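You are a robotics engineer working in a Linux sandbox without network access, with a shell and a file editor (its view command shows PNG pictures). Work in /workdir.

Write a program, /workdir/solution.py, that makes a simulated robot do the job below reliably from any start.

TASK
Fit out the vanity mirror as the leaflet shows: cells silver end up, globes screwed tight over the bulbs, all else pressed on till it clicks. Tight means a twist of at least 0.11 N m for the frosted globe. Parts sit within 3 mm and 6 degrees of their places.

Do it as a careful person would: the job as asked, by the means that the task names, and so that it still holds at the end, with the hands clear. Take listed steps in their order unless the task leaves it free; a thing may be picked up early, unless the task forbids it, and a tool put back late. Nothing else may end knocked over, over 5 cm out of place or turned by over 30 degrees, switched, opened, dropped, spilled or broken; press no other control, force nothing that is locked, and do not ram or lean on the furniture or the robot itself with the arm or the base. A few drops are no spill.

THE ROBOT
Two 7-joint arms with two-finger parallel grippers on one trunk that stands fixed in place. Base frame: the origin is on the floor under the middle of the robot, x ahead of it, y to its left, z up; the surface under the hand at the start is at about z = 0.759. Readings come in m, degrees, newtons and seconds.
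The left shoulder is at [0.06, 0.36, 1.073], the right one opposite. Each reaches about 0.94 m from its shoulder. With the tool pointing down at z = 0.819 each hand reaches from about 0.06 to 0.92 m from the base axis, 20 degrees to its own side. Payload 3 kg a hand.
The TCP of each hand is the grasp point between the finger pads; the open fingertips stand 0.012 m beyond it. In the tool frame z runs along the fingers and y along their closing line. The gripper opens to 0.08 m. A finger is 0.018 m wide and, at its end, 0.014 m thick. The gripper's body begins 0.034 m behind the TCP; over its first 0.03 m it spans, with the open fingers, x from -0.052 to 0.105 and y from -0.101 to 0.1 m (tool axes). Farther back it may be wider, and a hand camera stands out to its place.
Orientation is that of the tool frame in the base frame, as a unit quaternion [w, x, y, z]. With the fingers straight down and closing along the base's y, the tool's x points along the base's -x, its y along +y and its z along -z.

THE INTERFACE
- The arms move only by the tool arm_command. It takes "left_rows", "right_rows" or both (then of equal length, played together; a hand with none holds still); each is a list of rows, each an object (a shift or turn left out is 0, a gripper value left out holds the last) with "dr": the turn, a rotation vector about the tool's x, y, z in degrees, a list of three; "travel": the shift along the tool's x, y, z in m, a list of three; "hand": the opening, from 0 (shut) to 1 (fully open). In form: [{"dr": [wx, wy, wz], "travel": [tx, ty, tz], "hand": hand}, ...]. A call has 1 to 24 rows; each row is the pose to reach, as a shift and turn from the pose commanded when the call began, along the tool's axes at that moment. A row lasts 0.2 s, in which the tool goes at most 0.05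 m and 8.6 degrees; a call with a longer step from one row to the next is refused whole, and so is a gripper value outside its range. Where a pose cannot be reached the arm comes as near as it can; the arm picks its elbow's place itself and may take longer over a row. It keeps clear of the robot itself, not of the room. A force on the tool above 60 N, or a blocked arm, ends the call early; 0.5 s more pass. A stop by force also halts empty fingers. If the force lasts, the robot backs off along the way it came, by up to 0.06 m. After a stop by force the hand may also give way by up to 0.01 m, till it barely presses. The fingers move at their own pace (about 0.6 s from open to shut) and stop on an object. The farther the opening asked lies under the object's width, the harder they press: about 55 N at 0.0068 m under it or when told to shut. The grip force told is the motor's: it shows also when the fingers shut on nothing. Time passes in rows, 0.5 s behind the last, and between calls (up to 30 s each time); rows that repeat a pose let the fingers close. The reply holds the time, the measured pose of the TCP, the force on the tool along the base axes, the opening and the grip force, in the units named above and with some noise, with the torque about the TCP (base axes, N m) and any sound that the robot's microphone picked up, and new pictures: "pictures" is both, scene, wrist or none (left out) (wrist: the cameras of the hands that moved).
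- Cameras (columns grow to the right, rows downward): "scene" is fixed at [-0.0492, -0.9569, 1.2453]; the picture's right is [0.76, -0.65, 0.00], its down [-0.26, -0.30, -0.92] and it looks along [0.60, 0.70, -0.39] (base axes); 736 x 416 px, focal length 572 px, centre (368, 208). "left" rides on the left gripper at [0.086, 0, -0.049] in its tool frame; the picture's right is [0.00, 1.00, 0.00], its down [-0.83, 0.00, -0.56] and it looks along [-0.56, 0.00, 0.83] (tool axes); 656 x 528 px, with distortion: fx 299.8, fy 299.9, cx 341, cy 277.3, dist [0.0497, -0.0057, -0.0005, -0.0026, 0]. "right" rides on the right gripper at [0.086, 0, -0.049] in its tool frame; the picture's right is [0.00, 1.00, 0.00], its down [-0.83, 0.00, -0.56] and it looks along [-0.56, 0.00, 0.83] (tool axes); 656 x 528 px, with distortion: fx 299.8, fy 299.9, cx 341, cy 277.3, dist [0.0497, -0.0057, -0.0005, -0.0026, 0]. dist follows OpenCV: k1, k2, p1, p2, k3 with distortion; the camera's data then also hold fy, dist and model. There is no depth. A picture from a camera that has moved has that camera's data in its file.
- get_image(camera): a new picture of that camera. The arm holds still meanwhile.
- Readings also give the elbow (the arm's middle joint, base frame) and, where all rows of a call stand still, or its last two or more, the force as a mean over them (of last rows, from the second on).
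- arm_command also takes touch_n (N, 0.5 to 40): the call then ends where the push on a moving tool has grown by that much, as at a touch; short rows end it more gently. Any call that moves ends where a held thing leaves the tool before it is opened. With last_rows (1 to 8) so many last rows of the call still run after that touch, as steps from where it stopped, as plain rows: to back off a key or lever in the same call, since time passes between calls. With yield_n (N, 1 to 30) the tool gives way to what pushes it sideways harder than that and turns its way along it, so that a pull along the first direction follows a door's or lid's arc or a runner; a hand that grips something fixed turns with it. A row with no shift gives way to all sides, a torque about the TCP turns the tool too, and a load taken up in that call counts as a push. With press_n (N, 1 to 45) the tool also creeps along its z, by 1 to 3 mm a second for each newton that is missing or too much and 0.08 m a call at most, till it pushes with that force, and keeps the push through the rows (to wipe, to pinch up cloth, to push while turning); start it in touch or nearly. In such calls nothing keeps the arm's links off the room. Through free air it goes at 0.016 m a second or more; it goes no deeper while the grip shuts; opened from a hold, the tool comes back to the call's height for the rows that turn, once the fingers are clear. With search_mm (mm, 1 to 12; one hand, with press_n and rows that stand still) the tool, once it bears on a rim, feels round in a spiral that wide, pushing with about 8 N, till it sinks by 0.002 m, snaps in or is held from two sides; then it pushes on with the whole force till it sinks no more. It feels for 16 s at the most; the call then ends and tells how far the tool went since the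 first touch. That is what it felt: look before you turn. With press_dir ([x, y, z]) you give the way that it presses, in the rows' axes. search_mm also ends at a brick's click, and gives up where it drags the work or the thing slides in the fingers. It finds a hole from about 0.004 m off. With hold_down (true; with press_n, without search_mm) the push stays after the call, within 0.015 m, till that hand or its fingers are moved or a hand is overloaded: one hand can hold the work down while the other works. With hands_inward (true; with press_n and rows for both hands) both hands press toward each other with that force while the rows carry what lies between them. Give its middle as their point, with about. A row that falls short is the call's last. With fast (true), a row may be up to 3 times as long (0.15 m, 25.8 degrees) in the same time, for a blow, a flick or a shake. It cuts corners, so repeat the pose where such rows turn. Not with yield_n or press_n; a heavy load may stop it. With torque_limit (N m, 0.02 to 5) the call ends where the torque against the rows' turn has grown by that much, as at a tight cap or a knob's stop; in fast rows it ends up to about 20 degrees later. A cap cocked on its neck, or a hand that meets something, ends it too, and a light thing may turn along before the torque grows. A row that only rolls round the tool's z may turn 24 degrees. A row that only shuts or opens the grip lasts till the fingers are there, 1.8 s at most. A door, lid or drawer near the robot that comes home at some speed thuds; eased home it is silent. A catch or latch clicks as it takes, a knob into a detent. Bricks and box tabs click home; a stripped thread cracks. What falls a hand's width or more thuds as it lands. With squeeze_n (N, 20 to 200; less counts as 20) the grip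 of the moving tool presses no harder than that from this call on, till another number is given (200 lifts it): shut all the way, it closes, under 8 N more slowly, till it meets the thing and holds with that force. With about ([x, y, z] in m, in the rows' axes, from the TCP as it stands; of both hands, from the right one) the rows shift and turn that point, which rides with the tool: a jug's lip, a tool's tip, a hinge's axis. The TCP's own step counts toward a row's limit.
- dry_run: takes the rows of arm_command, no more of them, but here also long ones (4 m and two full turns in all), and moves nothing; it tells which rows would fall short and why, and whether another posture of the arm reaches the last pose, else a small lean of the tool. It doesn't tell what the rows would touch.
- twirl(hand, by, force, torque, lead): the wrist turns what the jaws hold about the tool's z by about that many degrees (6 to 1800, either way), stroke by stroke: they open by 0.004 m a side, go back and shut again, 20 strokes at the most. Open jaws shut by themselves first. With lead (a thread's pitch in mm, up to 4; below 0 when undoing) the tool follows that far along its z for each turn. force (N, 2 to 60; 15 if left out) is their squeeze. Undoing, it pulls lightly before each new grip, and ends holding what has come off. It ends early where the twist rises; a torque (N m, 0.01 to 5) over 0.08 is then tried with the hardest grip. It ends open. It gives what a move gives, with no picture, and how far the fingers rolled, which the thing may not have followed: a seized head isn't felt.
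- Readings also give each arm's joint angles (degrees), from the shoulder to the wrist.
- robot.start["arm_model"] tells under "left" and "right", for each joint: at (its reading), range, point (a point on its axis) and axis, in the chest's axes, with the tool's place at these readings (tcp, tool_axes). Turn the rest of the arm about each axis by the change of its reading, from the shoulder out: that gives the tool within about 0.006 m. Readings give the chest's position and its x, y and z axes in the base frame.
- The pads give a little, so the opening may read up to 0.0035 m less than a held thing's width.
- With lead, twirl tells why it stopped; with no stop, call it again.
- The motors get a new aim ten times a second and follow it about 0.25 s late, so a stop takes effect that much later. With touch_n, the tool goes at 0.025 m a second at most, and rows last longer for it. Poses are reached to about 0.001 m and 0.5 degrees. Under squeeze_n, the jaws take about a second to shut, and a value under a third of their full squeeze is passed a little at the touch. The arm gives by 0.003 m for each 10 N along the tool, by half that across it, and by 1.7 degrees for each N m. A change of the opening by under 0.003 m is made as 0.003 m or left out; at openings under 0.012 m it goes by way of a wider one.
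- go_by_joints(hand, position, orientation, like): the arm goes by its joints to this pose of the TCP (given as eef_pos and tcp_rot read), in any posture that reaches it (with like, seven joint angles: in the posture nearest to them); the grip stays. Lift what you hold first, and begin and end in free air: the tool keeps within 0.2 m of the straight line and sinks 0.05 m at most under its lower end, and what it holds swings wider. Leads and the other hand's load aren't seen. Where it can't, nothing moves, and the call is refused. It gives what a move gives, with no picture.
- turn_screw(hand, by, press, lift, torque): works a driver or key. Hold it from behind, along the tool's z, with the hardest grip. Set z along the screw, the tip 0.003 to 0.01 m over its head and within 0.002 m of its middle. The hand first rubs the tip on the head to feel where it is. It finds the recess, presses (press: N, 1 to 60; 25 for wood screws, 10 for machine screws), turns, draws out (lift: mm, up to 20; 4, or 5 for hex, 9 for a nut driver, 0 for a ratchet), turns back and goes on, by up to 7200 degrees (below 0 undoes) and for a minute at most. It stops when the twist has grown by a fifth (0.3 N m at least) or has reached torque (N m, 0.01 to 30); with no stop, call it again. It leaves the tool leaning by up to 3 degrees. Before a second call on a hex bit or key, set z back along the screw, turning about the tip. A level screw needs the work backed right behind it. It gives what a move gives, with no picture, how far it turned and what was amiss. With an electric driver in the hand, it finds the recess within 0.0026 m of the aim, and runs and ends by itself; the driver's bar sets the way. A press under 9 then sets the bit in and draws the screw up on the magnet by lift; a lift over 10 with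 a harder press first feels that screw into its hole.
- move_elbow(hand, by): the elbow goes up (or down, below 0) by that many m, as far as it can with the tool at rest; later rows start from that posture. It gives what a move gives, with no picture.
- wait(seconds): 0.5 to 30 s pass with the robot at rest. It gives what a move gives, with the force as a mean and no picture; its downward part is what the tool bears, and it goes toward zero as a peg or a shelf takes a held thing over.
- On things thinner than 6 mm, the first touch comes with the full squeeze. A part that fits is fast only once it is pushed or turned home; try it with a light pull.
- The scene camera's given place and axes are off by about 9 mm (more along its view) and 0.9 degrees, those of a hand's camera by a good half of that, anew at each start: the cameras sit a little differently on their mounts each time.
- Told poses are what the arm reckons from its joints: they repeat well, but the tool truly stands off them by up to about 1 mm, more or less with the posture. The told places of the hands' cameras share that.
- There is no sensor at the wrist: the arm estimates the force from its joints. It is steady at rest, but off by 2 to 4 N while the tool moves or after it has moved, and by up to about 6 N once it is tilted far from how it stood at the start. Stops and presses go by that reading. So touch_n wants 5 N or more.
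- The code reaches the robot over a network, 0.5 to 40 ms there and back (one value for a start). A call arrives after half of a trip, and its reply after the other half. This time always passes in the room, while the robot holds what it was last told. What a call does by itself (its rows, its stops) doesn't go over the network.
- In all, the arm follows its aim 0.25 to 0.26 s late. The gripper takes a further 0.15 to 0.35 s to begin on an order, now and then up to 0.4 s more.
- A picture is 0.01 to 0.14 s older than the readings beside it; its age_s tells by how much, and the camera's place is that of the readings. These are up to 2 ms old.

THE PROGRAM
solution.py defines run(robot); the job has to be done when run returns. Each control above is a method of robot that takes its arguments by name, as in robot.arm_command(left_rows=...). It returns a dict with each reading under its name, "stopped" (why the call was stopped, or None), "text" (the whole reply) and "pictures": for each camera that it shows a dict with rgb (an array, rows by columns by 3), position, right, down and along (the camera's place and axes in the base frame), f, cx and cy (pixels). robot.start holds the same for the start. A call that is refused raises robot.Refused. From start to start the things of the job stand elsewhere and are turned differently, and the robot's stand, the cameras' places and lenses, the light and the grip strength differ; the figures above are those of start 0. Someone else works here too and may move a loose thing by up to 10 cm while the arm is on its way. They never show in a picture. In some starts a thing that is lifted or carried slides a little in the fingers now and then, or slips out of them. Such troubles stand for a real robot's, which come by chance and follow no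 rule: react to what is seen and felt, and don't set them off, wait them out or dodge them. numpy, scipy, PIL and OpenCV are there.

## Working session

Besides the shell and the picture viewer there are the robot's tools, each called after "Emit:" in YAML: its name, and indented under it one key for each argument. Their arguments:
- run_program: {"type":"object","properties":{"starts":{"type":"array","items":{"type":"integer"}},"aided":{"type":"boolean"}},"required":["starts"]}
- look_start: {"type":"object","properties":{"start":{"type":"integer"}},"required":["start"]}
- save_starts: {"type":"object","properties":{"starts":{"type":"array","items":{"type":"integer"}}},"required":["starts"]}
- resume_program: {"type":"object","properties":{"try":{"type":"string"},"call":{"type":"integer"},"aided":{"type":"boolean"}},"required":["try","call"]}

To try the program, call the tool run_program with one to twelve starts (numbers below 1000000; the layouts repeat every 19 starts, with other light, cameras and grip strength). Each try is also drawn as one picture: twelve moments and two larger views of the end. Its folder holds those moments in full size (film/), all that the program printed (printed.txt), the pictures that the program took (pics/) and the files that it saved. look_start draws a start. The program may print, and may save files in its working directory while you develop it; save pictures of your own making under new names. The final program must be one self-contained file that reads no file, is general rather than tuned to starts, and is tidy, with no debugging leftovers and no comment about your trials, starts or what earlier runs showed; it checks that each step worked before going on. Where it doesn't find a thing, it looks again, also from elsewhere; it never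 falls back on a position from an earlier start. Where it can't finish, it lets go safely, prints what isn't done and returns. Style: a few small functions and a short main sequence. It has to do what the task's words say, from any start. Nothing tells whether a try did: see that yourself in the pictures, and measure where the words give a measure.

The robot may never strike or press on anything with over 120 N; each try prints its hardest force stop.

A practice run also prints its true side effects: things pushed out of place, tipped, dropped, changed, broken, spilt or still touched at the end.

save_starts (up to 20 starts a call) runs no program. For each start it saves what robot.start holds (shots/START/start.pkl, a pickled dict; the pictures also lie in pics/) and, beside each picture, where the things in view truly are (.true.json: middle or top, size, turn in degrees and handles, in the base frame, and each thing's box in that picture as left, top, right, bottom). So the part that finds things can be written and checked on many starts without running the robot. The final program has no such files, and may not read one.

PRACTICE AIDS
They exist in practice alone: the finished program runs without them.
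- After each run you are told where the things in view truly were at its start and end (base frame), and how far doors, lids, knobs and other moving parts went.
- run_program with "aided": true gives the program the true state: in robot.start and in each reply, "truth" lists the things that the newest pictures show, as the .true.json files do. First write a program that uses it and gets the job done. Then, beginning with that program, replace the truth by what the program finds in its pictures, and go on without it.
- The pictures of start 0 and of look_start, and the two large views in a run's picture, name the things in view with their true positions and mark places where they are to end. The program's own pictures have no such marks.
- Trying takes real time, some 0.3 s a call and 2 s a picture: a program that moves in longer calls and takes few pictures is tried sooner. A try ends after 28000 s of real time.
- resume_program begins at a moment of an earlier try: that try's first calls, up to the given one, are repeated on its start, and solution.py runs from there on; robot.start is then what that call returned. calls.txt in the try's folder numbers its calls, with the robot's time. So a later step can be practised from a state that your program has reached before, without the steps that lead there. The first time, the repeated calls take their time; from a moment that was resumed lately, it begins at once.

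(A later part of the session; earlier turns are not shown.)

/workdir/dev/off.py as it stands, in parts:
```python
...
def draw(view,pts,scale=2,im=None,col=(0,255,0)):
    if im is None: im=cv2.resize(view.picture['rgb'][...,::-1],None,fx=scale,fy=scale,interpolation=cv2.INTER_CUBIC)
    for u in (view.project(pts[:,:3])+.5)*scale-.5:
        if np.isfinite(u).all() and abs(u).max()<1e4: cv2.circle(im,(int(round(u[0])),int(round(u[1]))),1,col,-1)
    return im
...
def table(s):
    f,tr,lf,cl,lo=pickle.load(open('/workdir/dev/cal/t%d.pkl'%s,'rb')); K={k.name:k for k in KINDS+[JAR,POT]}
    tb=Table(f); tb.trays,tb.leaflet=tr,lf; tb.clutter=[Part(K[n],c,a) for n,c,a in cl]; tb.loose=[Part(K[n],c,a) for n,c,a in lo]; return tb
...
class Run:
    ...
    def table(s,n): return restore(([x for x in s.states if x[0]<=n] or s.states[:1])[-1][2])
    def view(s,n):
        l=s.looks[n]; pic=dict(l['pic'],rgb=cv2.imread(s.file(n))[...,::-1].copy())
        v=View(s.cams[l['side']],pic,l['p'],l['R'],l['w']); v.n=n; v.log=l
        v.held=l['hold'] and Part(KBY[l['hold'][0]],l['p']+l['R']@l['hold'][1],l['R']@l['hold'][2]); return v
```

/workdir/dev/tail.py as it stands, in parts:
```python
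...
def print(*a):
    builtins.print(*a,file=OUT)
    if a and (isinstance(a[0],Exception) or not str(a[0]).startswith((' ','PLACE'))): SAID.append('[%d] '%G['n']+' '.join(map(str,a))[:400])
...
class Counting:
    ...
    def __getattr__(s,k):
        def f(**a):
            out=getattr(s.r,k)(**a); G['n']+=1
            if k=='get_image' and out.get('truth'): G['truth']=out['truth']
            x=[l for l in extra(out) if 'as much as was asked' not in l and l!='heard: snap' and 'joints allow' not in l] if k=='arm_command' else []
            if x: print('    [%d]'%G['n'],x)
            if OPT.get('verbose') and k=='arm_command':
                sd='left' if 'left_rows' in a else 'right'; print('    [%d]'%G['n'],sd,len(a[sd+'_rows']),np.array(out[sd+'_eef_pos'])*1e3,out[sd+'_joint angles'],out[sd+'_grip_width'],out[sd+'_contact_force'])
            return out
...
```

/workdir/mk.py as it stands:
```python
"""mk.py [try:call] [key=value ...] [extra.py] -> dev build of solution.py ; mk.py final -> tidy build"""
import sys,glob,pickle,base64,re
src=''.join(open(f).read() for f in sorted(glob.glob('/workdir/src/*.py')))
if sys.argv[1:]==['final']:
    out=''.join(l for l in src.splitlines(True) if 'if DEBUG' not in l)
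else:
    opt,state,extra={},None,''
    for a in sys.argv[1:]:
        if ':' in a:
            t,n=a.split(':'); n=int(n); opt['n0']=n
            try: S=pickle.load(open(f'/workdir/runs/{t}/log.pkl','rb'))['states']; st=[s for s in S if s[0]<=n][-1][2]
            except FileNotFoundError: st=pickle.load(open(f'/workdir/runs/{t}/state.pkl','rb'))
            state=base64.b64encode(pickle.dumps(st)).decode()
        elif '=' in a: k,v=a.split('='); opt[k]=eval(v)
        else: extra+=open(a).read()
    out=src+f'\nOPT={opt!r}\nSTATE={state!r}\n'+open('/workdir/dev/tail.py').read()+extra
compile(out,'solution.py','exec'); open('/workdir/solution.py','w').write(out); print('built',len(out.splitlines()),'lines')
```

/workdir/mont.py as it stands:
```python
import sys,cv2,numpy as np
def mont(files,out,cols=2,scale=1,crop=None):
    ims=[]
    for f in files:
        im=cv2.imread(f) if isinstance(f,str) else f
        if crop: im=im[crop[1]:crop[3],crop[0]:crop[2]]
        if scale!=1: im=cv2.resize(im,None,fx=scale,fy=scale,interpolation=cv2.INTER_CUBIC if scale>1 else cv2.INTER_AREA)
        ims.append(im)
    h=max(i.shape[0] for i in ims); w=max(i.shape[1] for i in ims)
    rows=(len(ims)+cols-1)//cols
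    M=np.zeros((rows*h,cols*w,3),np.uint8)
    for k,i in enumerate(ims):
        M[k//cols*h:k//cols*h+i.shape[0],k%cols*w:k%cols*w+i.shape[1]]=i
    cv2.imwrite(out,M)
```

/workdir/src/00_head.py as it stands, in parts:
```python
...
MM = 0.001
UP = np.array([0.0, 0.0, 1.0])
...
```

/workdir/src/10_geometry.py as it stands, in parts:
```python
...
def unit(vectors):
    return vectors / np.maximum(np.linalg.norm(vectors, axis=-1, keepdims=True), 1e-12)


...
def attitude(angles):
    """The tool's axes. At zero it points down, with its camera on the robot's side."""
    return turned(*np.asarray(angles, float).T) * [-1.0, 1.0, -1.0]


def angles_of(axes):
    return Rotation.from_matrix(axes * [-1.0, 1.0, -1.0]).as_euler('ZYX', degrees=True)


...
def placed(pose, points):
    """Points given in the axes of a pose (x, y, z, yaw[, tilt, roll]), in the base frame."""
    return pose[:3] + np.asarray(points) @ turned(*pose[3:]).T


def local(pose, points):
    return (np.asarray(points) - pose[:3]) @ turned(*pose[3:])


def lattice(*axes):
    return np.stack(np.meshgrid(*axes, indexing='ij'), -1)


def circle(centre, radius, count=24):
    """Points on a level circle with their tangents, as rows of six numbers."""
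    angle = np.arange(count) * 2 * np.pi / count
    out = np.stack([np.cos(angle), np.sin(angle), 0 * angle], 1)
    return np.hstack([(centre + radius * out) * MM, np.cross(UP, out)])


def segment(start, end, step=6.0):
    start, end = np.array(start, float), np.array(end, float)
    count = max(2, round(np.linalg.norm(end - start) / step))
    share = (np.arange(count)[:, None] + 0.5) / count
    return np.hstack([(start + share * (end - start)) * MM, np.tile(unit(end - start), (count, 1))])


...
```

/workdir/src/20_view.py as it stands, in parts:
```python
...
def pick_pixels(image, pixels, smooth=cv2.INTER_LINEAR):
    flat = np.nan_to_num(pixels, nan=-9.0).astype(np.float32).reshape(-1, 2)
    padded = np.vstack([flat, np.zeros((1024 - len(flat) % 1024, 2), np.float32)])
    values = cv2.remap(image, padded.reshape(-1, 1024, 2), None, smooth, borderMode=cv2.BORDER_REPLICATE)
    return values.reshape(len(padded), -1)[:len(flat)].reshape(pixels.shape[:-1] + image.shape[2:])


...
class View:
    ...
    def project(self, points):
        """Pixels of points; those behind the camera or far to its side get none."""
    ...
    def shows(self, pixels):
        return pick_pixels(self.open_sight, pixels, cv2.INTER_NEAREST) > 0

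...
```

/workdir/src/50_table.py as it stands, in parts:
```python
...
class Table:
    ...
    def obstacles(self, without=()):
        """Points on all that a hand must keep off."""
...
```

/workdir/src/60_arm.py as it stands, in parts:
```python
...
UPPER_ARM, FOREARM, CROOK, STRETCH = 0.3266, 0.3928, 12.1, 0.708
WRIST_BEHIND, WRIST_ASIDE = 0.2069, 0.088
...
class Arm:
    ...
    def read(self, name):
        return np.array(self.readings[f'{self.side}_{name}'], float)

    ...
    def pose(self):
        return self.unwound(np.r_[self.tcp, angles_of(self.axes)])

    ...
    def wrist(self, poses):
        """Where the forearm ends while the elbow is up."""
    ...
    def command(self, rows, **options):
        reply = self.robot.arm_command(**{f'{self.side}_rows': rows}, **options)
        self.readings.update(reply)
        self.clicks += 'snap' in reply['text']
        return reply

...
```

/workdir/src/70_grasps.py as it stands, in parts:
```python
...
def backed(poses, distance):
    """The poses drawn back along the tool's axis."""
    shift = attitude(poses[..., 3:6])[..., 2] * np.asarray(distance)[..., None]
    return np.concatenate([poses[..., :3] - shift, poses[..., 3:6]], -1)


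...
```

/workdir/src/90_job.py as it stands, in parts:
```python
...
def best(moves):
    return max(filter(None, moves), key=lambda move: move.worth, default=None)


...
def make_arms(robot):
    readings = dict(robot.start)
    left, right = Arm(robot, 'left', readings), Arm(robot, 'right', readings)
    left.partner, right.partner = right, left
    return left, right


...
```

View /workdir/runs/022_start41/film.png

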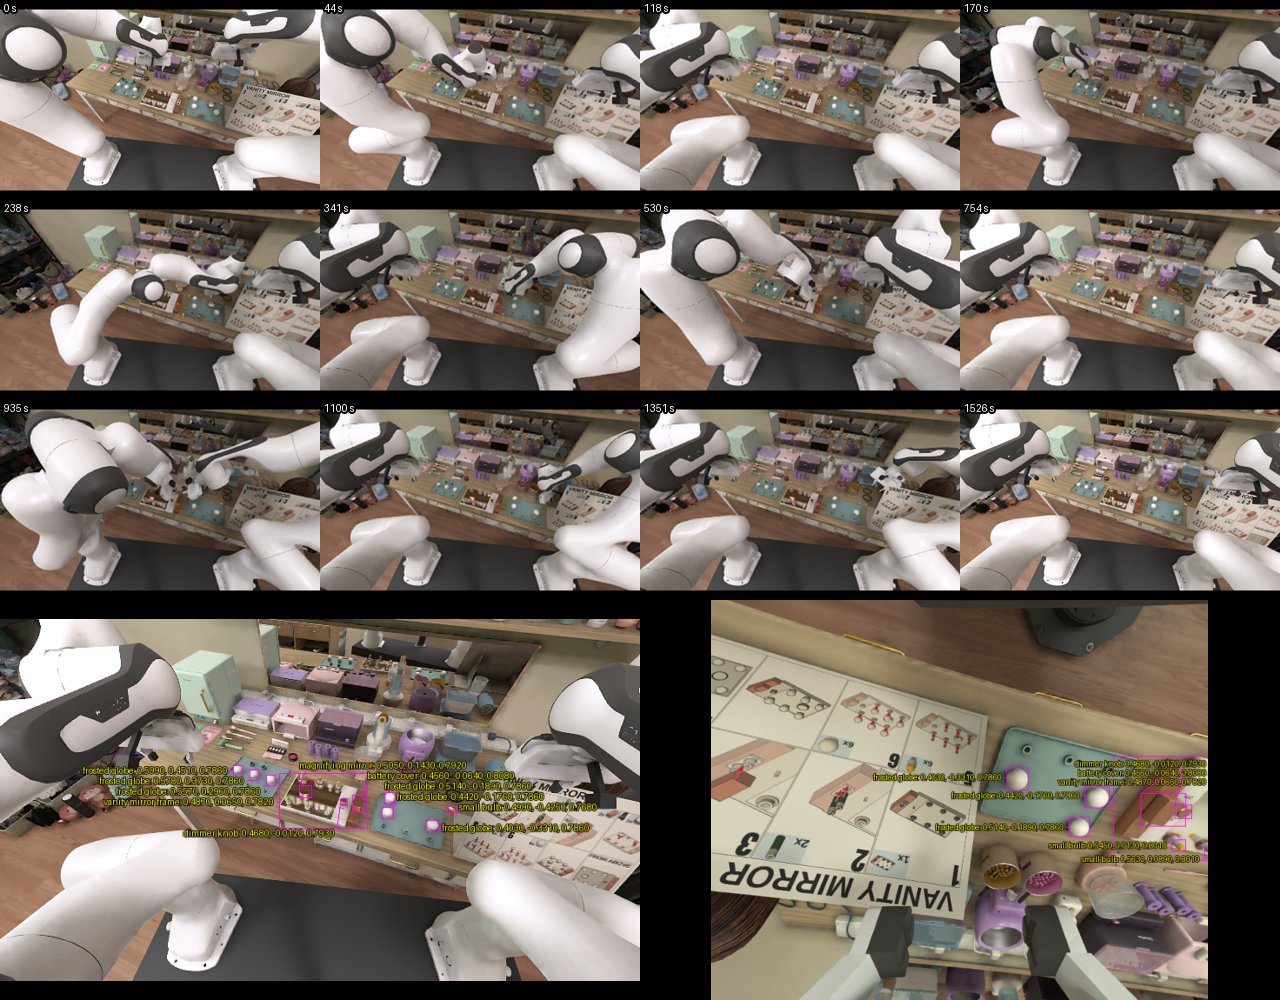

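```bash
cd /workdir && cat > dev/w1.py <<'E'
exec(open('/workdir/dev/off.py').read())
r=Run('022_start41'); print([n for n in r.looks if 550<n<700])
t=r.table(612); print(t.frame, local(t.frame,t.leaflet[:3])/MM, t.leaflet[3]-t.frame[3], [local(t.frame,x[:3])/MM for x in t.trays],[local(t.frame,c.centre)/MM for c in t.clutter])
ims=[]
for n in [n for n in r.looks if 557<n<565][:1]+[n for n in r.looks if 601<n<620]:
    v=r.view(n); ims.append(draw(v,r.table(n).obstacles()[::2],1))
cv2.imwrite('v/a.png',np.vstack([np.hstack(ims[:2]),np.hstack(ims[2:4])]))
E
python dev/w1.py
```

```text
[557, 563, 565, 577, 579, 582, 584, 586, 592, 594, 597, 599, 604, 606, 616, 624, 626, 629, 631, 633, 639, 641, 644, 646, 652, 661, 663, 666, 668, 670, 676, 678, 681, 683, 689, 698]
[  0.5    0.11   0.8  -13.23] [ -71.36 -516.31  -33.  ] 0.5430016655354137 [array([ 28.85, 279.68, -33.  ]), array([  21.22, -365.44,  -33.  ])] [array([ 217.72, -148.5 ,   16.82]), array([ 226.71, -308.63,   -0.57]), array([ 226.06, -408.11,    0.37])]
```

View /workdir/v/a.png

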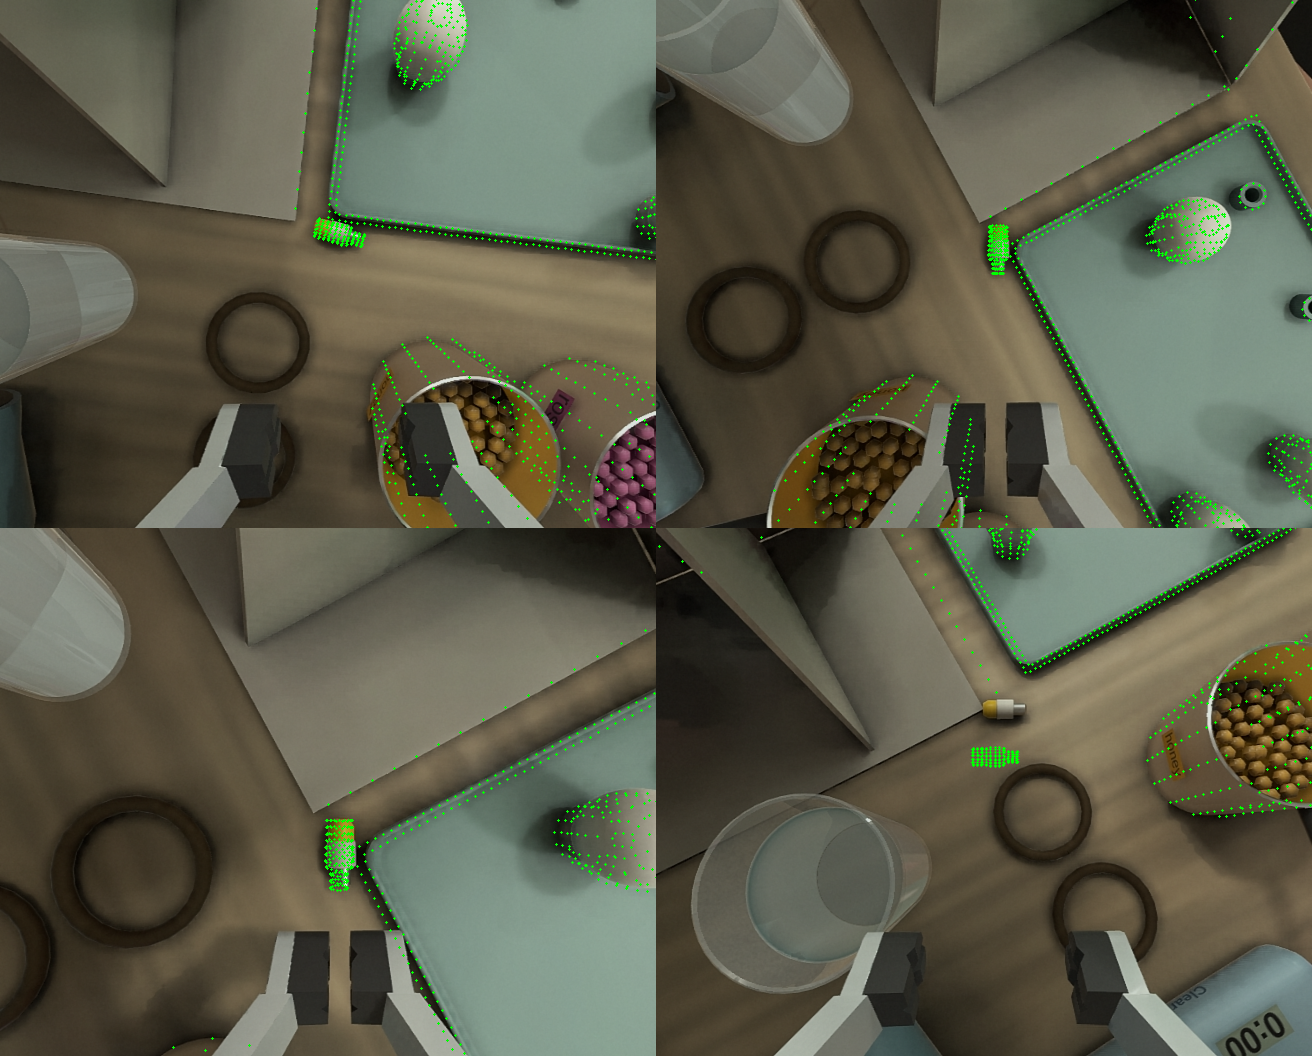

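```bash
cd /workdir && cat > dev/w2.py <<'E'
exec(open('/workdir/dev/off.py').read())
np.set_printoptions(precision=0)
class Rb: start={}
arms=make_arms(Rb); a=arms[1]
r=Run('022_start41')
for n in (563,565,604,606,616,652,689):
    l=r.looks[n]; t=r.table(n); pose=np.r_[l['p'],angles_of(l['R'])]
    L=placed(t.leaflet,np.vstack([segment([0,y,0],[154,y,267],4) for y in range(0,-300,-4)])[:,:3])
    print(n,'pose by leaflet',local(t.leaflet,pose[:3])/MM,pose[3:]-[t.leaflet[3],0,0])
    for d in (0,0.04,0.08):
        q=backed(pose,-d); w=a.wrist(q); ax=attitude(q[3:]); beh=q[:3]-WRIST_BEHIND*ax[:,2]
        line=w-a.shoulder; length=np.linalg.norm(line)
        fold=np.arccos(min((length**2+FOREARM**2-UPPER_ARM**2)/(2*FOREARM*length),1)); slope=np.arcsin(line[2]/length)-fold-np.radians(CROOK)
        fa=unit(line*[1,1,0])*np.cos(slope)+UP*np.sin(slope)
        def dist(p0,p1): 
            P=np.linspace(p0,p1,30); D=np.linalg.norm(P[:,None]-L,axis=2); i,j=np.unravel_index(D.argmin(),D.shape); return int(D.min()/MM),int(i)
        T=(L-q[:3])@ax/MM; k=np.argmin(np.linalg.norm(T-[86,0,-60],axis=1))
        print('   d',d,'wrist',local(t.leaflet,w)/MM,'forearm',dist(w,w-0.3*fa),'l6',dist(w,beh),'axis',dist(q[:3]-.1*ax[:,2],beh-0.05*ax[:,2]),'cam',T[k])
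E
python dev/w2.py; grep -v "stops so far: ., the hardest at ... N'\]" runs/022_start41/log.txt | tail -30 | cut -c1-260
```

```text
563 pose by leaflet [258.  38. 126.] [ 7. 30.  0.]
   d 0 wrist [285.  40. 349.] forearm (156, 4) l6 (161, 0) axis (169, 0) cam [164. -25. -59.]
   d 0.04 wrist [265.  38. 314.] forearm (122, 3) l6 (127, 0) axis (166, 0) cam [164. -22. -59.]
   d 0.08 wrist [245.  35. 280.] forearm (90, 4) l6 (99, 0) axis (165, 0) cam [164. -20. -59.]
565 pose by leaflet [220.  34.  58.] [ 7. 30. -0.]
   d 0 wrist [248.  36. 281.] forearm (93, 4) l6 (102, 0) axis (166, 0) cam [165. -20. -56.]
   d 0.04 wrist [228.  33. 246.] forearm (64, 5) l6 (83, 0) axis (165, 0) cam [164. -18. -60.]
   d 0.08 wrist [208.  31. 212.] forearm (40, 7) l6 (80, 0) axis (165, 0) cam [164. -15. -60.]
604 pose by leaflet [220.  81. 124.] [61. 35. -0.]
   d 0 wrist [214. 148. 338.] forearm (175, 2) l6 (175, 0) axis (173, 0) cam [163.  24. -45.]
   d 0.04 wrist [203. 126. 306.] forearm (140, 2) l6 (142, 0) axis (163, 0) cam [152.  40. -55.]
   d 0.08 wrist [194. 105. 274.] forearm (109, 3) l6 (112, 0) axis (155, 0) cam [142.  54. -68.]
606 pose by leaflet [199.  45.  63.] [61. 35.  0.]
   d 0 wrist [194. 108. 279.] forearm (113, 2) l6 (116, 0) axis (156, 0) cam [144.  52. -66.]
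   d 0.04 wrist [185.  86. 247.] forearm (84, 4) l6 (93, 0) axis (150, 0) cam [140.  62. -74.]
   d 0.08 wrist [176.  64. 214.] forearm (59, 6) l6 (77, 0) axis (148, 0) cam [144.  68. -74.]
616 pose by leaflet [307. -76. 124.] [-30.  42.   0.]
   d 0 wrist [ 359. -136.  335.] forearm (182, 12) l6 (217, 0) axis (221, 0) cam [198. -67. -12.]
   d 0.04 wrist [ 336. -121.  305.] forearm (156, 10) l6 (187, 0) axis (211, 0) cam [201. -58. -44.]
   d 0.08 wrist [ 314. -107.  276.] forearm (129, 9) l6 (161, 0) axis (206, 0) cam [198. -53. -45.]
652 pose by leaflet [271. -57. 124.] [-43.  42.  -0.]
   d 0 wrist [ 306. -134.  332.] forearm (155, 6) l6 (167, 0) axis (180, 0) cam [168. -68. -39.]
   d 0.04 wrist [ 287. -115.  303.] forearm (127, 6) l6 (139, 0) axis (176, 0) cam [170. -63. -54.]
   d 0.08 wrist [268. -95. 273.] forearm (99, 6) l6 (115, 0) axis (174, 0) cam [169. -60. -53.]
689 pose by leaflet [274. -58. 125.] [-43.  42.   0.]
   d 0 wrist [ 307. -137.  333.] forearm (156, 6) l6 (168, 0) axis (181, 0) cam [167. -72. -39.]
   d 0.04 wrist [ 288. -117.  304.] forearm (128, 6) l6 (140, 0) axis (177, 0) cam [172. -63. -56.]
   d 0.08 wrist [270. -97. 274.] forearm (101, 6) l6 (117, 0) axis (175, 0) cam [171. -61. -55.]
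the right arm was stopped: stopped in row 4 (right hand): the force on the tool passed its limit at 154 N (the readings are from after the stop); the commanded pose is now the measured one
  LOOSE [('glo', 0.94, 12, -286), ('glo', 0.91, 85, -283), ('glo', 0.87, 19, 280), ('glo', 0.86, 22, 360), ('glo', 0.85, 16, 200), ('glo', 0.85, 10, -447), ('bul', 0.63, 125, -516)]
PLACE 10 bulb (-69, -78) t 1174.6
 move right bulb lying [ 124.9 -515.7  -27.5] worth -0.4 carry
    [648] mark
the right arm was stopped: it fell short
  LOOSE [('glo', 0.91, 12, -286), ('glo', 0.87, 11, -446), ('glo', 0.84, 85, -283), ('glo', 0.84, 19, 280), ('glo', 0.8, 21, 360), ('glo', 0.77, 16, 199), ('bul', 0.69, 126, -516)]
PLACE 10 bulb (-69, -78) t 1255.6
 move right bulb lying [ 125.5 -515.7  -27.9] worth -0.3 carry
    [685] mark
    [690] ['stops so far: 2, the hardest at 154 N', 'stopped in row 4 (right hand): the force on the tool passed its limit at 61 N (the readings are from after the stop); the commanded pose is now the measured one']
the right arm was stopped: stopped in row 4 (right hand): the force on the tool passed its limit at 61 N (the readings are from after the stop); the commanded pose is now the measured one
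  LOOSE [('glo', 0.89, 21, 360), ('glo', 0.89, 19, 280), ('glo', 0.89, 16, 200), ('glo', 0.85, 12, -286), ('glo', 0.84, 11, -446), ('glo', 0.79, 85, -283), ('bul', 0.78, 125, -516)]
PLACE 10 bulb (-69, -78) t 1335.2
 move right bulb lying [ 125.1 -515.6  -27.8] worth 1.0 carry
    [722] mark
    [727] ['stops so far: 3, the hardest at 154 N', 'stopped in row 4 (right hand): the force on the tool passed its limit at 60 N (the readings are from after the stop); the commanded pose is now the measured one']
the right arm was stopped: stopped in row 4 (right hand): the force on the tool passed its limit at 60 N (the readings are from after the stop); the commanded pose is now the measured one
  LOOSE [('glo', 0.94, 12, -286), ('glo', 0.92, 85, -283), ('glo', 0.9, 21, 360), ('glo', 0.9, 11, -446), ('glo', 0.87, 19, 280), ('glo', 0.83, 16, 200), ('bul', 0.7, 125, -515)]
PLACE 10 bulb (-69, -78) t 1418.6
 move right bulb lying [ 125.  -515.4  -27.2] worth -0.4 carry
    [759] mark
the right arm was stopped: it fell short
  LOOSE [('glo', 0.95, 12, -286), ('glo', 0.91, 22, 360), ('glo', 0.9, 19, 280), ('glo', 0.9, 16, 200), ('glo', 0.87, 85, -283), ('glo', 0.83, 11, -446), ('bul', 0.67, 125, -516)]
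PLACE 10 bulb (-69, -78) t 1498.0
 move right bulb lying [ 125.4 -515.8  -27.8] worth -0.5 carry
    [796] mark
the right arm was stopped: it fell short
    [805] mark
END fitted 10 calls 805 looks 160
```

```bash
cd /workdir && cat > dev/w3.py <<'E'
exec(open('/workdir/dev/off.py').read())
import json
ims=[]
for name in sys.argv[1:]:
    r=Run(name); t=r.table(0); ns=[n for n in r.looks if n<r.states[0][0]]
    vs=[r.view(n) for n in ns[1:]]
    xs=np.arange(420,-200,-1.); ys=np.arange(650,-800,-1.)
    P=placed(t.frame,lattice(xs,ys,[-33])[:,:,0]*MM); best=np.full(P.shape[:2],9.); im=np.zeros(P.shape,np.float32)
    for v in vs:
        px=v.project(P); d=np.linalg.norm((P-v.eye)[...,:2],axis=2)+9*~v.shows(px); m=d<best; best[m]=d[m]; im[m]=pick_pixels(v.rgb,px)[m]
    im=np.ascontiguousarray(np.clip(im*1.3,0,255).astype(np.uint8)[...,::-1])
    for q in local(t.frame,t.obstacles()[::4])/MM: cv2.circle(im,(int(650-q[1]),int(420-q[0])),0,(0,255,0),-1)
    for x in range(-100,401,100): cv2.putText(im,str(x),(0,420-x),0,.4,(0,255,255)); cv2.line(im,(0,420-x),(1450,420-x),(90,90,90),1)
    for y in range(-700,601,100): cv2.putText(im,str(y),(650-y,612),0,.4,(0,255,255))
    ims.append(im)
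cv2.imwrite('v/a.png',np.vstack(ims))
E
python dev/w3.py 022_start41 022_start46
```

```text
(no output)
```

View /workdir/v/a.png

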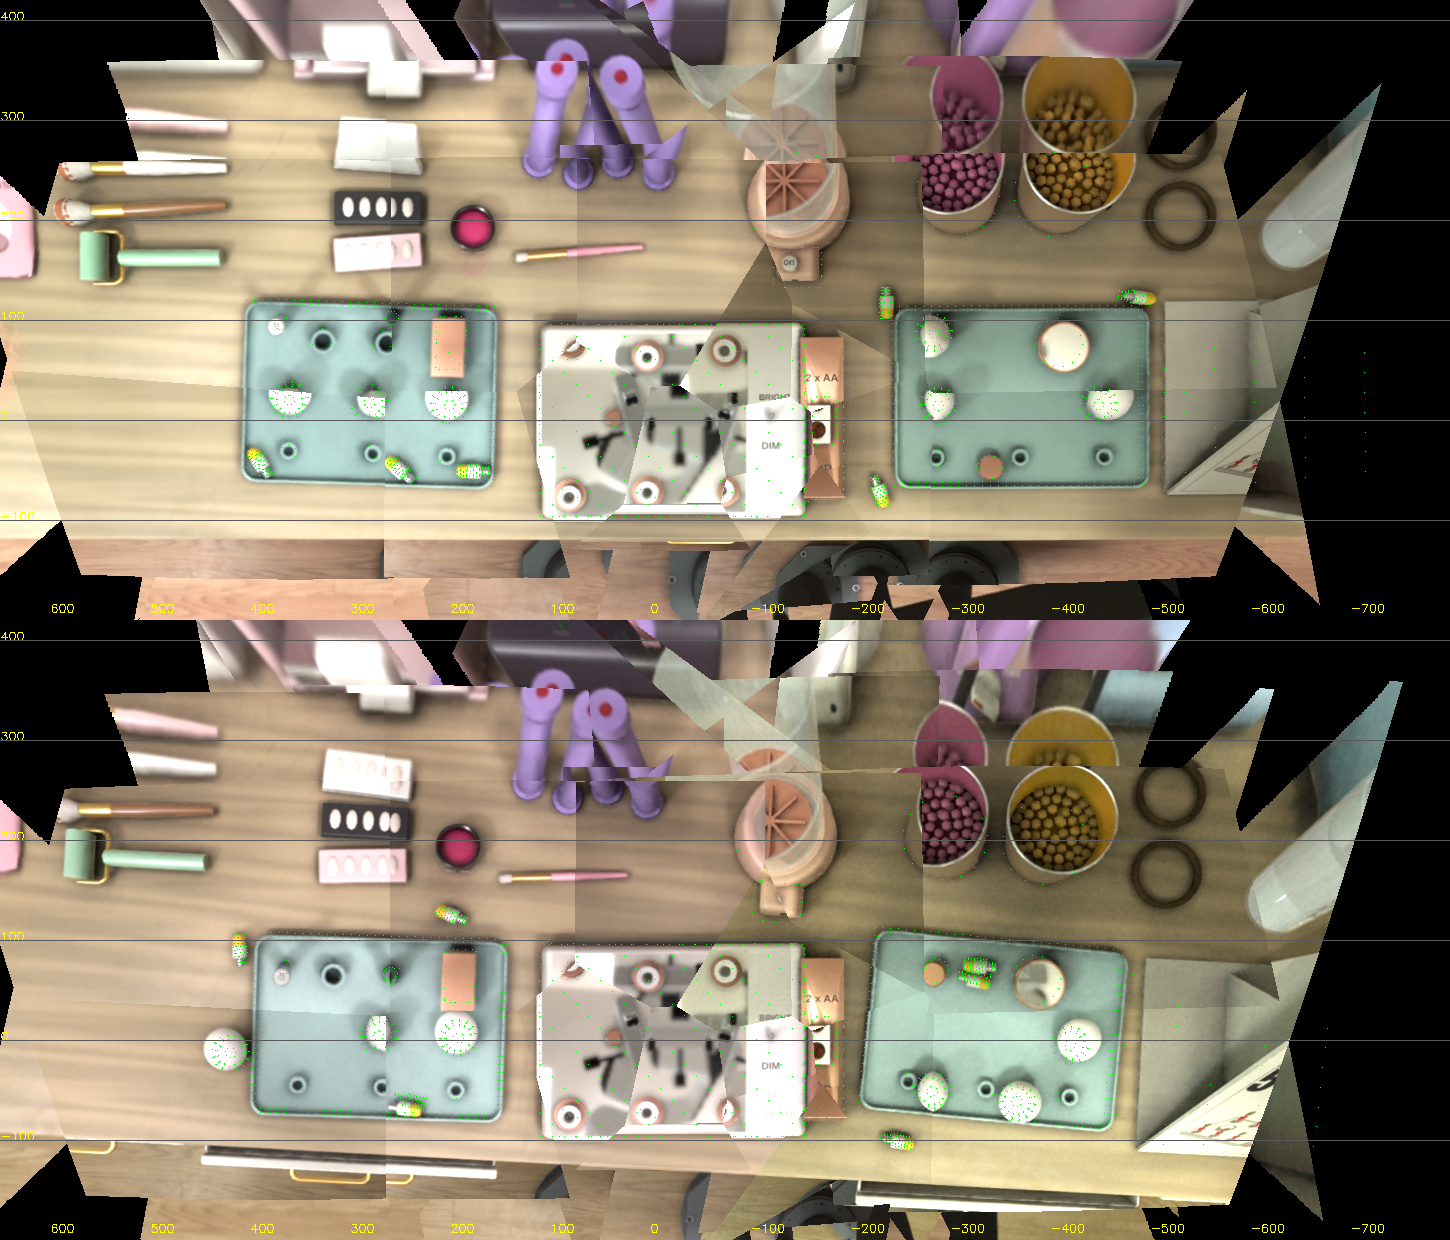

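```bash
cd /workdir && python - <<'E'
exec(open('/workdir/dev/ed.py').read())
s=open('dev/tail.py').read()
s=s.replace("and 'joints allow' not in l]","and 'joints allow' not in l and 'stops so far' not in l]")
open('dev/tail.py','w').write(s)
E
cat dev/ed.py; python mk.py 022_start44:160 upto=5 troubles=0 verbose=1
```

```text
def sub(f,a,b):
    f='/workdir/'+f; s=open(f).read(); assert s.count(a)==1,(f,a,s.count(a)); open(f,'w').write(s.replace(a,b))
def between(f,a,b,new):
    f='/workdir/'+f; s=open(f).read(); i=s.index(a); j=s.index(b,i+1) if b else len(s); open(f,'w').write(s[:i]+new+s[j:])
built 1547 lines
```

Emit:
resume_program:
  try: "022_start44"
  call: 160

```text
start 44: the program ran to its end; ended at 335 s after 56 calls; force stops 1, the hardest at 63 N; side effects: none; picture: runs/023_start44/film.png
truly, at the start (base frame, m): vanity mirror frame middle [0.49, 0.179, 0.771], turned -92.0 degrees; battery cell middle [0.568, 0.555, 0.781], turned 168.0 degrees; battery cell middle [0.559, 0.476, 0.781], turned -91.0 degrees; small bulb middle [0.445, -0.143, 0.762], turned 177.0 degrees; small bulb middle [0.402, 0.441, 0.757], turned 143.0 degrees; small bulb middle [0.572, -0.237, 0.762], turned 120.0 degrees; small bulb middle [0.506, 0.378, 0.762], turned -151.0 degrees; small bulb middle [0.594, -0.114, 0.762], turned -19.0 degrees; frosted globe middle [0.498, 0.567, 0.775], turned -91.0 degrees; frosted globe middle [0.408, -0.093, 0.77], turned -6.0 degrees; frosted globe middle [0.497, 0.487, 0.775], turned -91.0 degrees; frosted globe middle [0.506, -0.121, 0.775], turned -94.0 degrees; frosted globe middle [0.496, 0.407, 0.775], turned -91.0 degrees; frosted globe middle [0.439, -0.219, 0.775], turned 123.0 degrees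; battery cover middle [0.558, 0.406, 0.768], turned -91.0 degrees; dimmer knob middle [0.572, -0.066, 0.764], turned -94.0 degrees
truly, at the end (base frame, m): vanity mirror frame middle [0.489, 0.179, 0.771], turned -92.0 degrees; small bulb middle [0.445, -0.143, 0.762], turned 177.0 degrees; small bulb middle [0.402, 0.441, 0.757], turned 143.0 degrees; small bulb middle [0.572, -0.237, 0.762], turned 120.0 degrees; small bulb middle [0.506, 0.377, 0.762], turned -126.0 degrees; small bulb middle [0.594, -0.114, 0.762], turned -20.0 degrees; frosted globe middle [0.498, 0.567, 0.775], turned -91.0 degrees; frosted globe middle [0.408, -0.093, 0.77], turned -6.0 degrees; frosted globe middle [0.497, 0.487, 0.775], turned -91.0 degrees; frosted globe middle [0.506, -0.121, 0.775], turned -94.0 degrees; frosted globe middle [0.496, 0.407, 0.775], turned -91.0 degrees; frosted globe middle [0.439, -0.219, 0.775], turned 123.0 degrees; battery cover middle [0.485, 0.047, 0.797], turned -92.0 degrees; dimmer knob middle [0.544, -0.039, 0.764], turned -158.0 degrees; magnifying mirror middle [0.492, 0.259, 0.781], turned -164.0 degrees; vanity mirror leaflet middle [0.492, -0.488, 0.883], turned -91.0 degrees
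[208] the knob did not click | [216] END fitted 4 calls 216 looks 4
```

```bash
cd /workdir && sed -e 's/\[[-0-9., ]\{38,\}\]//' runs/023_start44/log.txt | cut -c1-200 | sed -n 2,75p
```

```text
PLACE 4 knob (0, -120) t 262.9
 move left knob upright [  90.3 -283.1  -21.2] worth 8.4 fit
    [160] mark
    [161] left 2 [492.2 260.7 875.5]  0.0355 [0.0, -1.0, 0.7]
    [162] left 13 [572.8 -66.2 875.1]  0.0355 [0.0, -0.7, 0.7]
    [164] left 3 [572.4 -65.7 816.4]  0.0355 [-0.4, -1.0, 0.4]
  pick left knob shift [0.1 0.6 0.2] turn 0.0 merit 0.92 grasp [330.    0.    0.   24.   12.    5.4] lift 2.7
    [166] left 2 [572.6 -65.1 804.8]  0.0355 [-0.5, -0.5, 1.1]
    [167] left 24 [573.6 -65.6 771.6]  0.0355 [0.2, -0.3, 2.5]
   short 1.1
    [168] left 2 [572.8 -65.7 771.4]  0.023 [0.2, -1.1, 0.9]
    [169] left 2 [572.6 -65.3 785.1]  0.023 [-0.2, -1.3, 1.4]
    [170] left 14 [487.7 100.4 875.7]  0.023 [-0.1, -0.9, 0.6]
  in hand [ 0.6 -0.  -1. ] [2. 0.] merit 0.96
    [172] left 3 [487.1  99.5 830. ]  0.023 [0.1, -0.5, 0.9]
  aim yaw -60 [490.9 220.  784. ] -1.66 share 0.73
  in hand [ 0.8  0.1 -1.4] [1.8 0. ] merit 0.85
    [174] left 2 [487.8  99.5 804.5]  0.023 [0.1, 0.5, 1.6]
    [175] left 2 [487.9  99.4 803.3]  0.023 [0.3, -0.7, 1.6]
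    [176] left 2 [487.3 100.1 804.5]  0.023 [-0.6, -0.9, 1.0]
    [177] left 12 [487.6 100.  798. ]  0.023 [-0.3, -1.1, 1.4]
  lowered 0 0 to -2.1
    [178] left 2 [487.5 100.  801.6]  0.023 [0.4, -1.1, 1.6]
    [179] left 2 [486.9 100.9 800.5]  0.023 [0.3, 0.2, 1.8]
    [180] left 2 [486.9 100.8 800.5]  0.023 [0.2, 0.1, 1.5]
    [181] left 2 [487.  100.9 801.5]  0.023 [-0.8, -0.1, 2.4]
    [182] left 10 [487.5 100.2 798.1]  0.023 [0.5, 0.2, 2.2]
  lowered 1.2 180 to -2.0
    [183] left 2 [486.9 101.  801.2]  0.023 [0.8, -2.2, 0.5]
    [184] left 2 [488.4  98.9 801. ]  0.023 [-0.4, -0.2, 0.3]
    [185] left 10 [488.4  99.  798.8]  0.023 [0.7, -0.4, 1.7]
  lowered 1.2 0 to -1.3
    [186] left 2 [488.3  99.1 801.9]  0.023 [0.0, -0.4, 0.2]
    [187] left 2 [488.4 100.2 801.9]  0.023 [0.3, -1.5, 0.0]
    [188] left 2 [487.9 101.1 801.8]  0.023 [0.5, -0.6, 0.3]
    [189] left 2 [487.9 101.1 801.8]  0.023 [0.7, -1.2, 0.1]
    [190] left 11 [488.7 100.4 798.7]  0.023 [-0.5, -0.4, 1.5]
  lowered 1.2 120 to -1.4
    [191] left 2 [488.4 100.7 801.4]  0.023 [0.2, -0.8, 1.0]
    [192] left 2 [487.3  99.1 802.2]  0.023 [0.3, -1.1, 0.9]
    [193] left 2 [486.2  98.4 801.4]  0.023 [0.6, -0.4, 1.0]
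    [194] left 2 [487.1  99.1 802.5]  0.023 [-0.6, -0.9, 1.2]
    [195] left 11 [487.3  99.1 791.2]  0.023 [-0.5, -1.0, 1.6]
  lowered 1.2 300 to -8.9
    [196] left 1 [487.6  98.9 791.1]  0.023 [-0.8, -1.3, 3.9]
    [197] left 1 [487.7  98.9 791.1]  0.023 [-2.4, 0.2, 9.3]
    [198] left 1 [487.8  98.9 791.1]  0.023 [-1.7, 2.2, 11.8]
    [199] left 1 [487.8  98.9 791. ]  0.023 [-3.2, 3.1, 16.4]
    [200] left 1 [487.8  98.9 791. ]  0.023 [-2.8, 1.5, 18.4]
    [201] left 1 [487.8  99.  791. ]  0.023 [-2.4, 0.6, 22.4]
    [202] left 1 [487.8  99.  791. ]  0.023 [-3.1, 1.2, 25.0]
    [203] left 1 [487.8  98.9 790.9]  0.023 [-4.6, 2.1, 29.5]
    [204] left 1 [487.8  99.  790.7]  0.023 [-3.5, 0.6, 31.3]
    [205] left 1 [488.   99.1 790.1]  0.0232 [-3.7, 1.0, 33.2]
    [206] left 1 [488.   99.1 790. ]  0.023 [-3.0, -0.2, 35.9]
    [207] left 1 [487.9  99.1 789. ]  0.0238 [0.3, 1.3, 33.7]
    [208] ['stopped in row 1 (left hand): the force on the tool passed its limit at 63 N (the readings are from after the stop); the commanded pose is now the measured one']
    [208] left 1 [487.4  99.3 785. ]  0.023 [0.0, 0.3, 3.0]
  pressed [0.6 1.2 1.8] stopped in row 1 (left hand): the force on the tool passed its limit at 63 N (the readings are from after the stop); the commanded pose is now the measured one
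the knob did not click
    [209] left 7 [486.8  99.7 844.3]  0.023 [-0.1, -1.6, 0.2]
    [210] left 10 [543.1 -40.  876. ]  0.023 [-0.1, -0.6, 0.6]
    [211] left 3 [542.9 -40.6 791.7]  0.023 [-0.4, -0.8, 1.7]
    [212] left 15 [544.  -40.2 771.6]  0.023 [0.8, -1.0, 1.9]
    [213] left 2 [544.  -40.3 771.6]  0.036 [0.8, -1.0, 2.1]
    [214] left 4 [543.1 -39.7 875.5]  0.036 [0.4, -1.4, -0.1]
    [215] left 18 [ 298.8  418.7 1119.3]  0.036 [1.1, -1.7, 0.2]
    [216] left 4 [ 300.6  420.  1120.5]  0.036 [0.3, -2.0, 0.6]
    [216] mark
END fitted 4 calls 216 looks 4
```

```bash
cd /workdir && cat > dev/x20.py <<'E'
def job(arms,table):
    a=arms[0]; np.set_printoptions(precision=2)
    for name,step,n in (('x.3',[.3,0,0],7),('x-.45',[-.45,0,0],5),('y.6',[0,.6,0],5),('y-1.4',[0,-1.4,0],4),('z.3',[0,0,-.3],6)):
        p0=a.tcp; out=[]
        for i in range(n):
            a.command([{'travel':[s*MM for s in step]}]*2); out.append(((a.tcp-p0)@a.axes/MM)@unit(np.array(step)))
        builtins.print(name,np.array(out))
E
python mk.py 022_start44:160 dev/x20.py
```

```text
built 1554 lines
```

Emit:
resume_program:
  try: "022_start44"
  call: 160

```text
start 44: the program ran to its end; ended at 288 s after 27 calls; force stops 0; side effects: none; picture: runs/024_start44/film.png
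truly, at the start (base frame, m): vanity mirror frame middle [0.49, 0.179, 0.771], turned -92.0 degrees; battery cell middle [0.568, 0.555, 0.781], turned 168.0 degrees; battery cell middle [0.559, 0.476, 0.781], turned -91.0 degrees; small bulb middle [0.445, -0.143, 0.762], turned 177.0 degrees; small bulb middle [0.402, 0.441, 0.757], turned 143.0 degrees; small bulb middle [0.572, -0.237, 0.762], turned 120.0 degrees; small bulb middle [0.506, 0.378, 0.762], turned -151.0 degrees; small bulb middle [0.594, -0.114, 0.762], turned -19.0 degrees; frosted globe middle [0.498, 0.567, 0.775], turned -91.0 degrees; frosted globe middle [0.408, -0.093, 0.77], turned -6.0 degrees; frosted globe middle [0.497, 0.487, 0.775], turned -91.0 degrees; frosted globe middle [0.506, -0.121, 0.775], turned -94.0 degrees; frosted globe middle [0.496, 0.407, 0.775], turned -91.0 degrees; frosted globe middle [0.439, -0.219, 0.775], turned 123.0 degrees; battery cover middle [0.558, 0.406, 0.768], turned -91.0 degrees; dimmer knob middle [0.572, -0.066, 0.764], turned -94.0 degrees
truly, at the end (base frame, m): vanity mirror frame middle [0.49, 0.179, 0.771], turned -92.0 degrees; small bulb middle [0.445, -0.143, 0.762], turned 177.0 degrees; small bulb middle [0.402, 0.441, 0.757], turned 143.0 degrees; small bulb middle [0.572, -0.237, 0.762], turned 120.0 degrees; small bulb middle [0.506, 0.377, 0.762], turned -126.0 degrees; small bulb middle [0.594, -0.114, 0.762], turned -19.0 degrees; frosted globe middle [0.498, 0.567, 0.775], turned -91.0 degrees; frosted globe middle [0.408, -0.093, 0.77], turned -6.0 degrees; frosted globe middle [0.497, 0.487, 0.775], turned -91.0 degrees; frosted globe middle [0.506, -0.121, 0.775], turned -94.0 degrees; frosted globe middle [0.496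, 0.407, 0.775], turned -91.0 degrees; frosted globe middle [0.439, -0.219, 0.775], turned 123.0 degrees; battery cover middle [0.486, 0.046, 0.797], turned -91.0 degrees; dimmer knob middle [0.572, -0.066, 0.764], turned -94.0 degrees; magnifying mirror middle [0.492, 0.259, 0.781], turned -164.0 degrees; gel brush middle [0.648, 0.305, 0.755], turned 4.0 degrees
x.3 [0.   1.03 0.93 0.93 0.93 1.95 1.86]
x-.45 [0.   0.99 0.99 1.97 1.97]
y.6 [0.   1.34 1.34 2.33 2.87]
y-1.4 [1.05 2.68 3.85 5.48]
z.3 [1.2 1.1 1.1 1.1 2.2 2.1]
[187] END fitted 4 calls 187 looks 0
```

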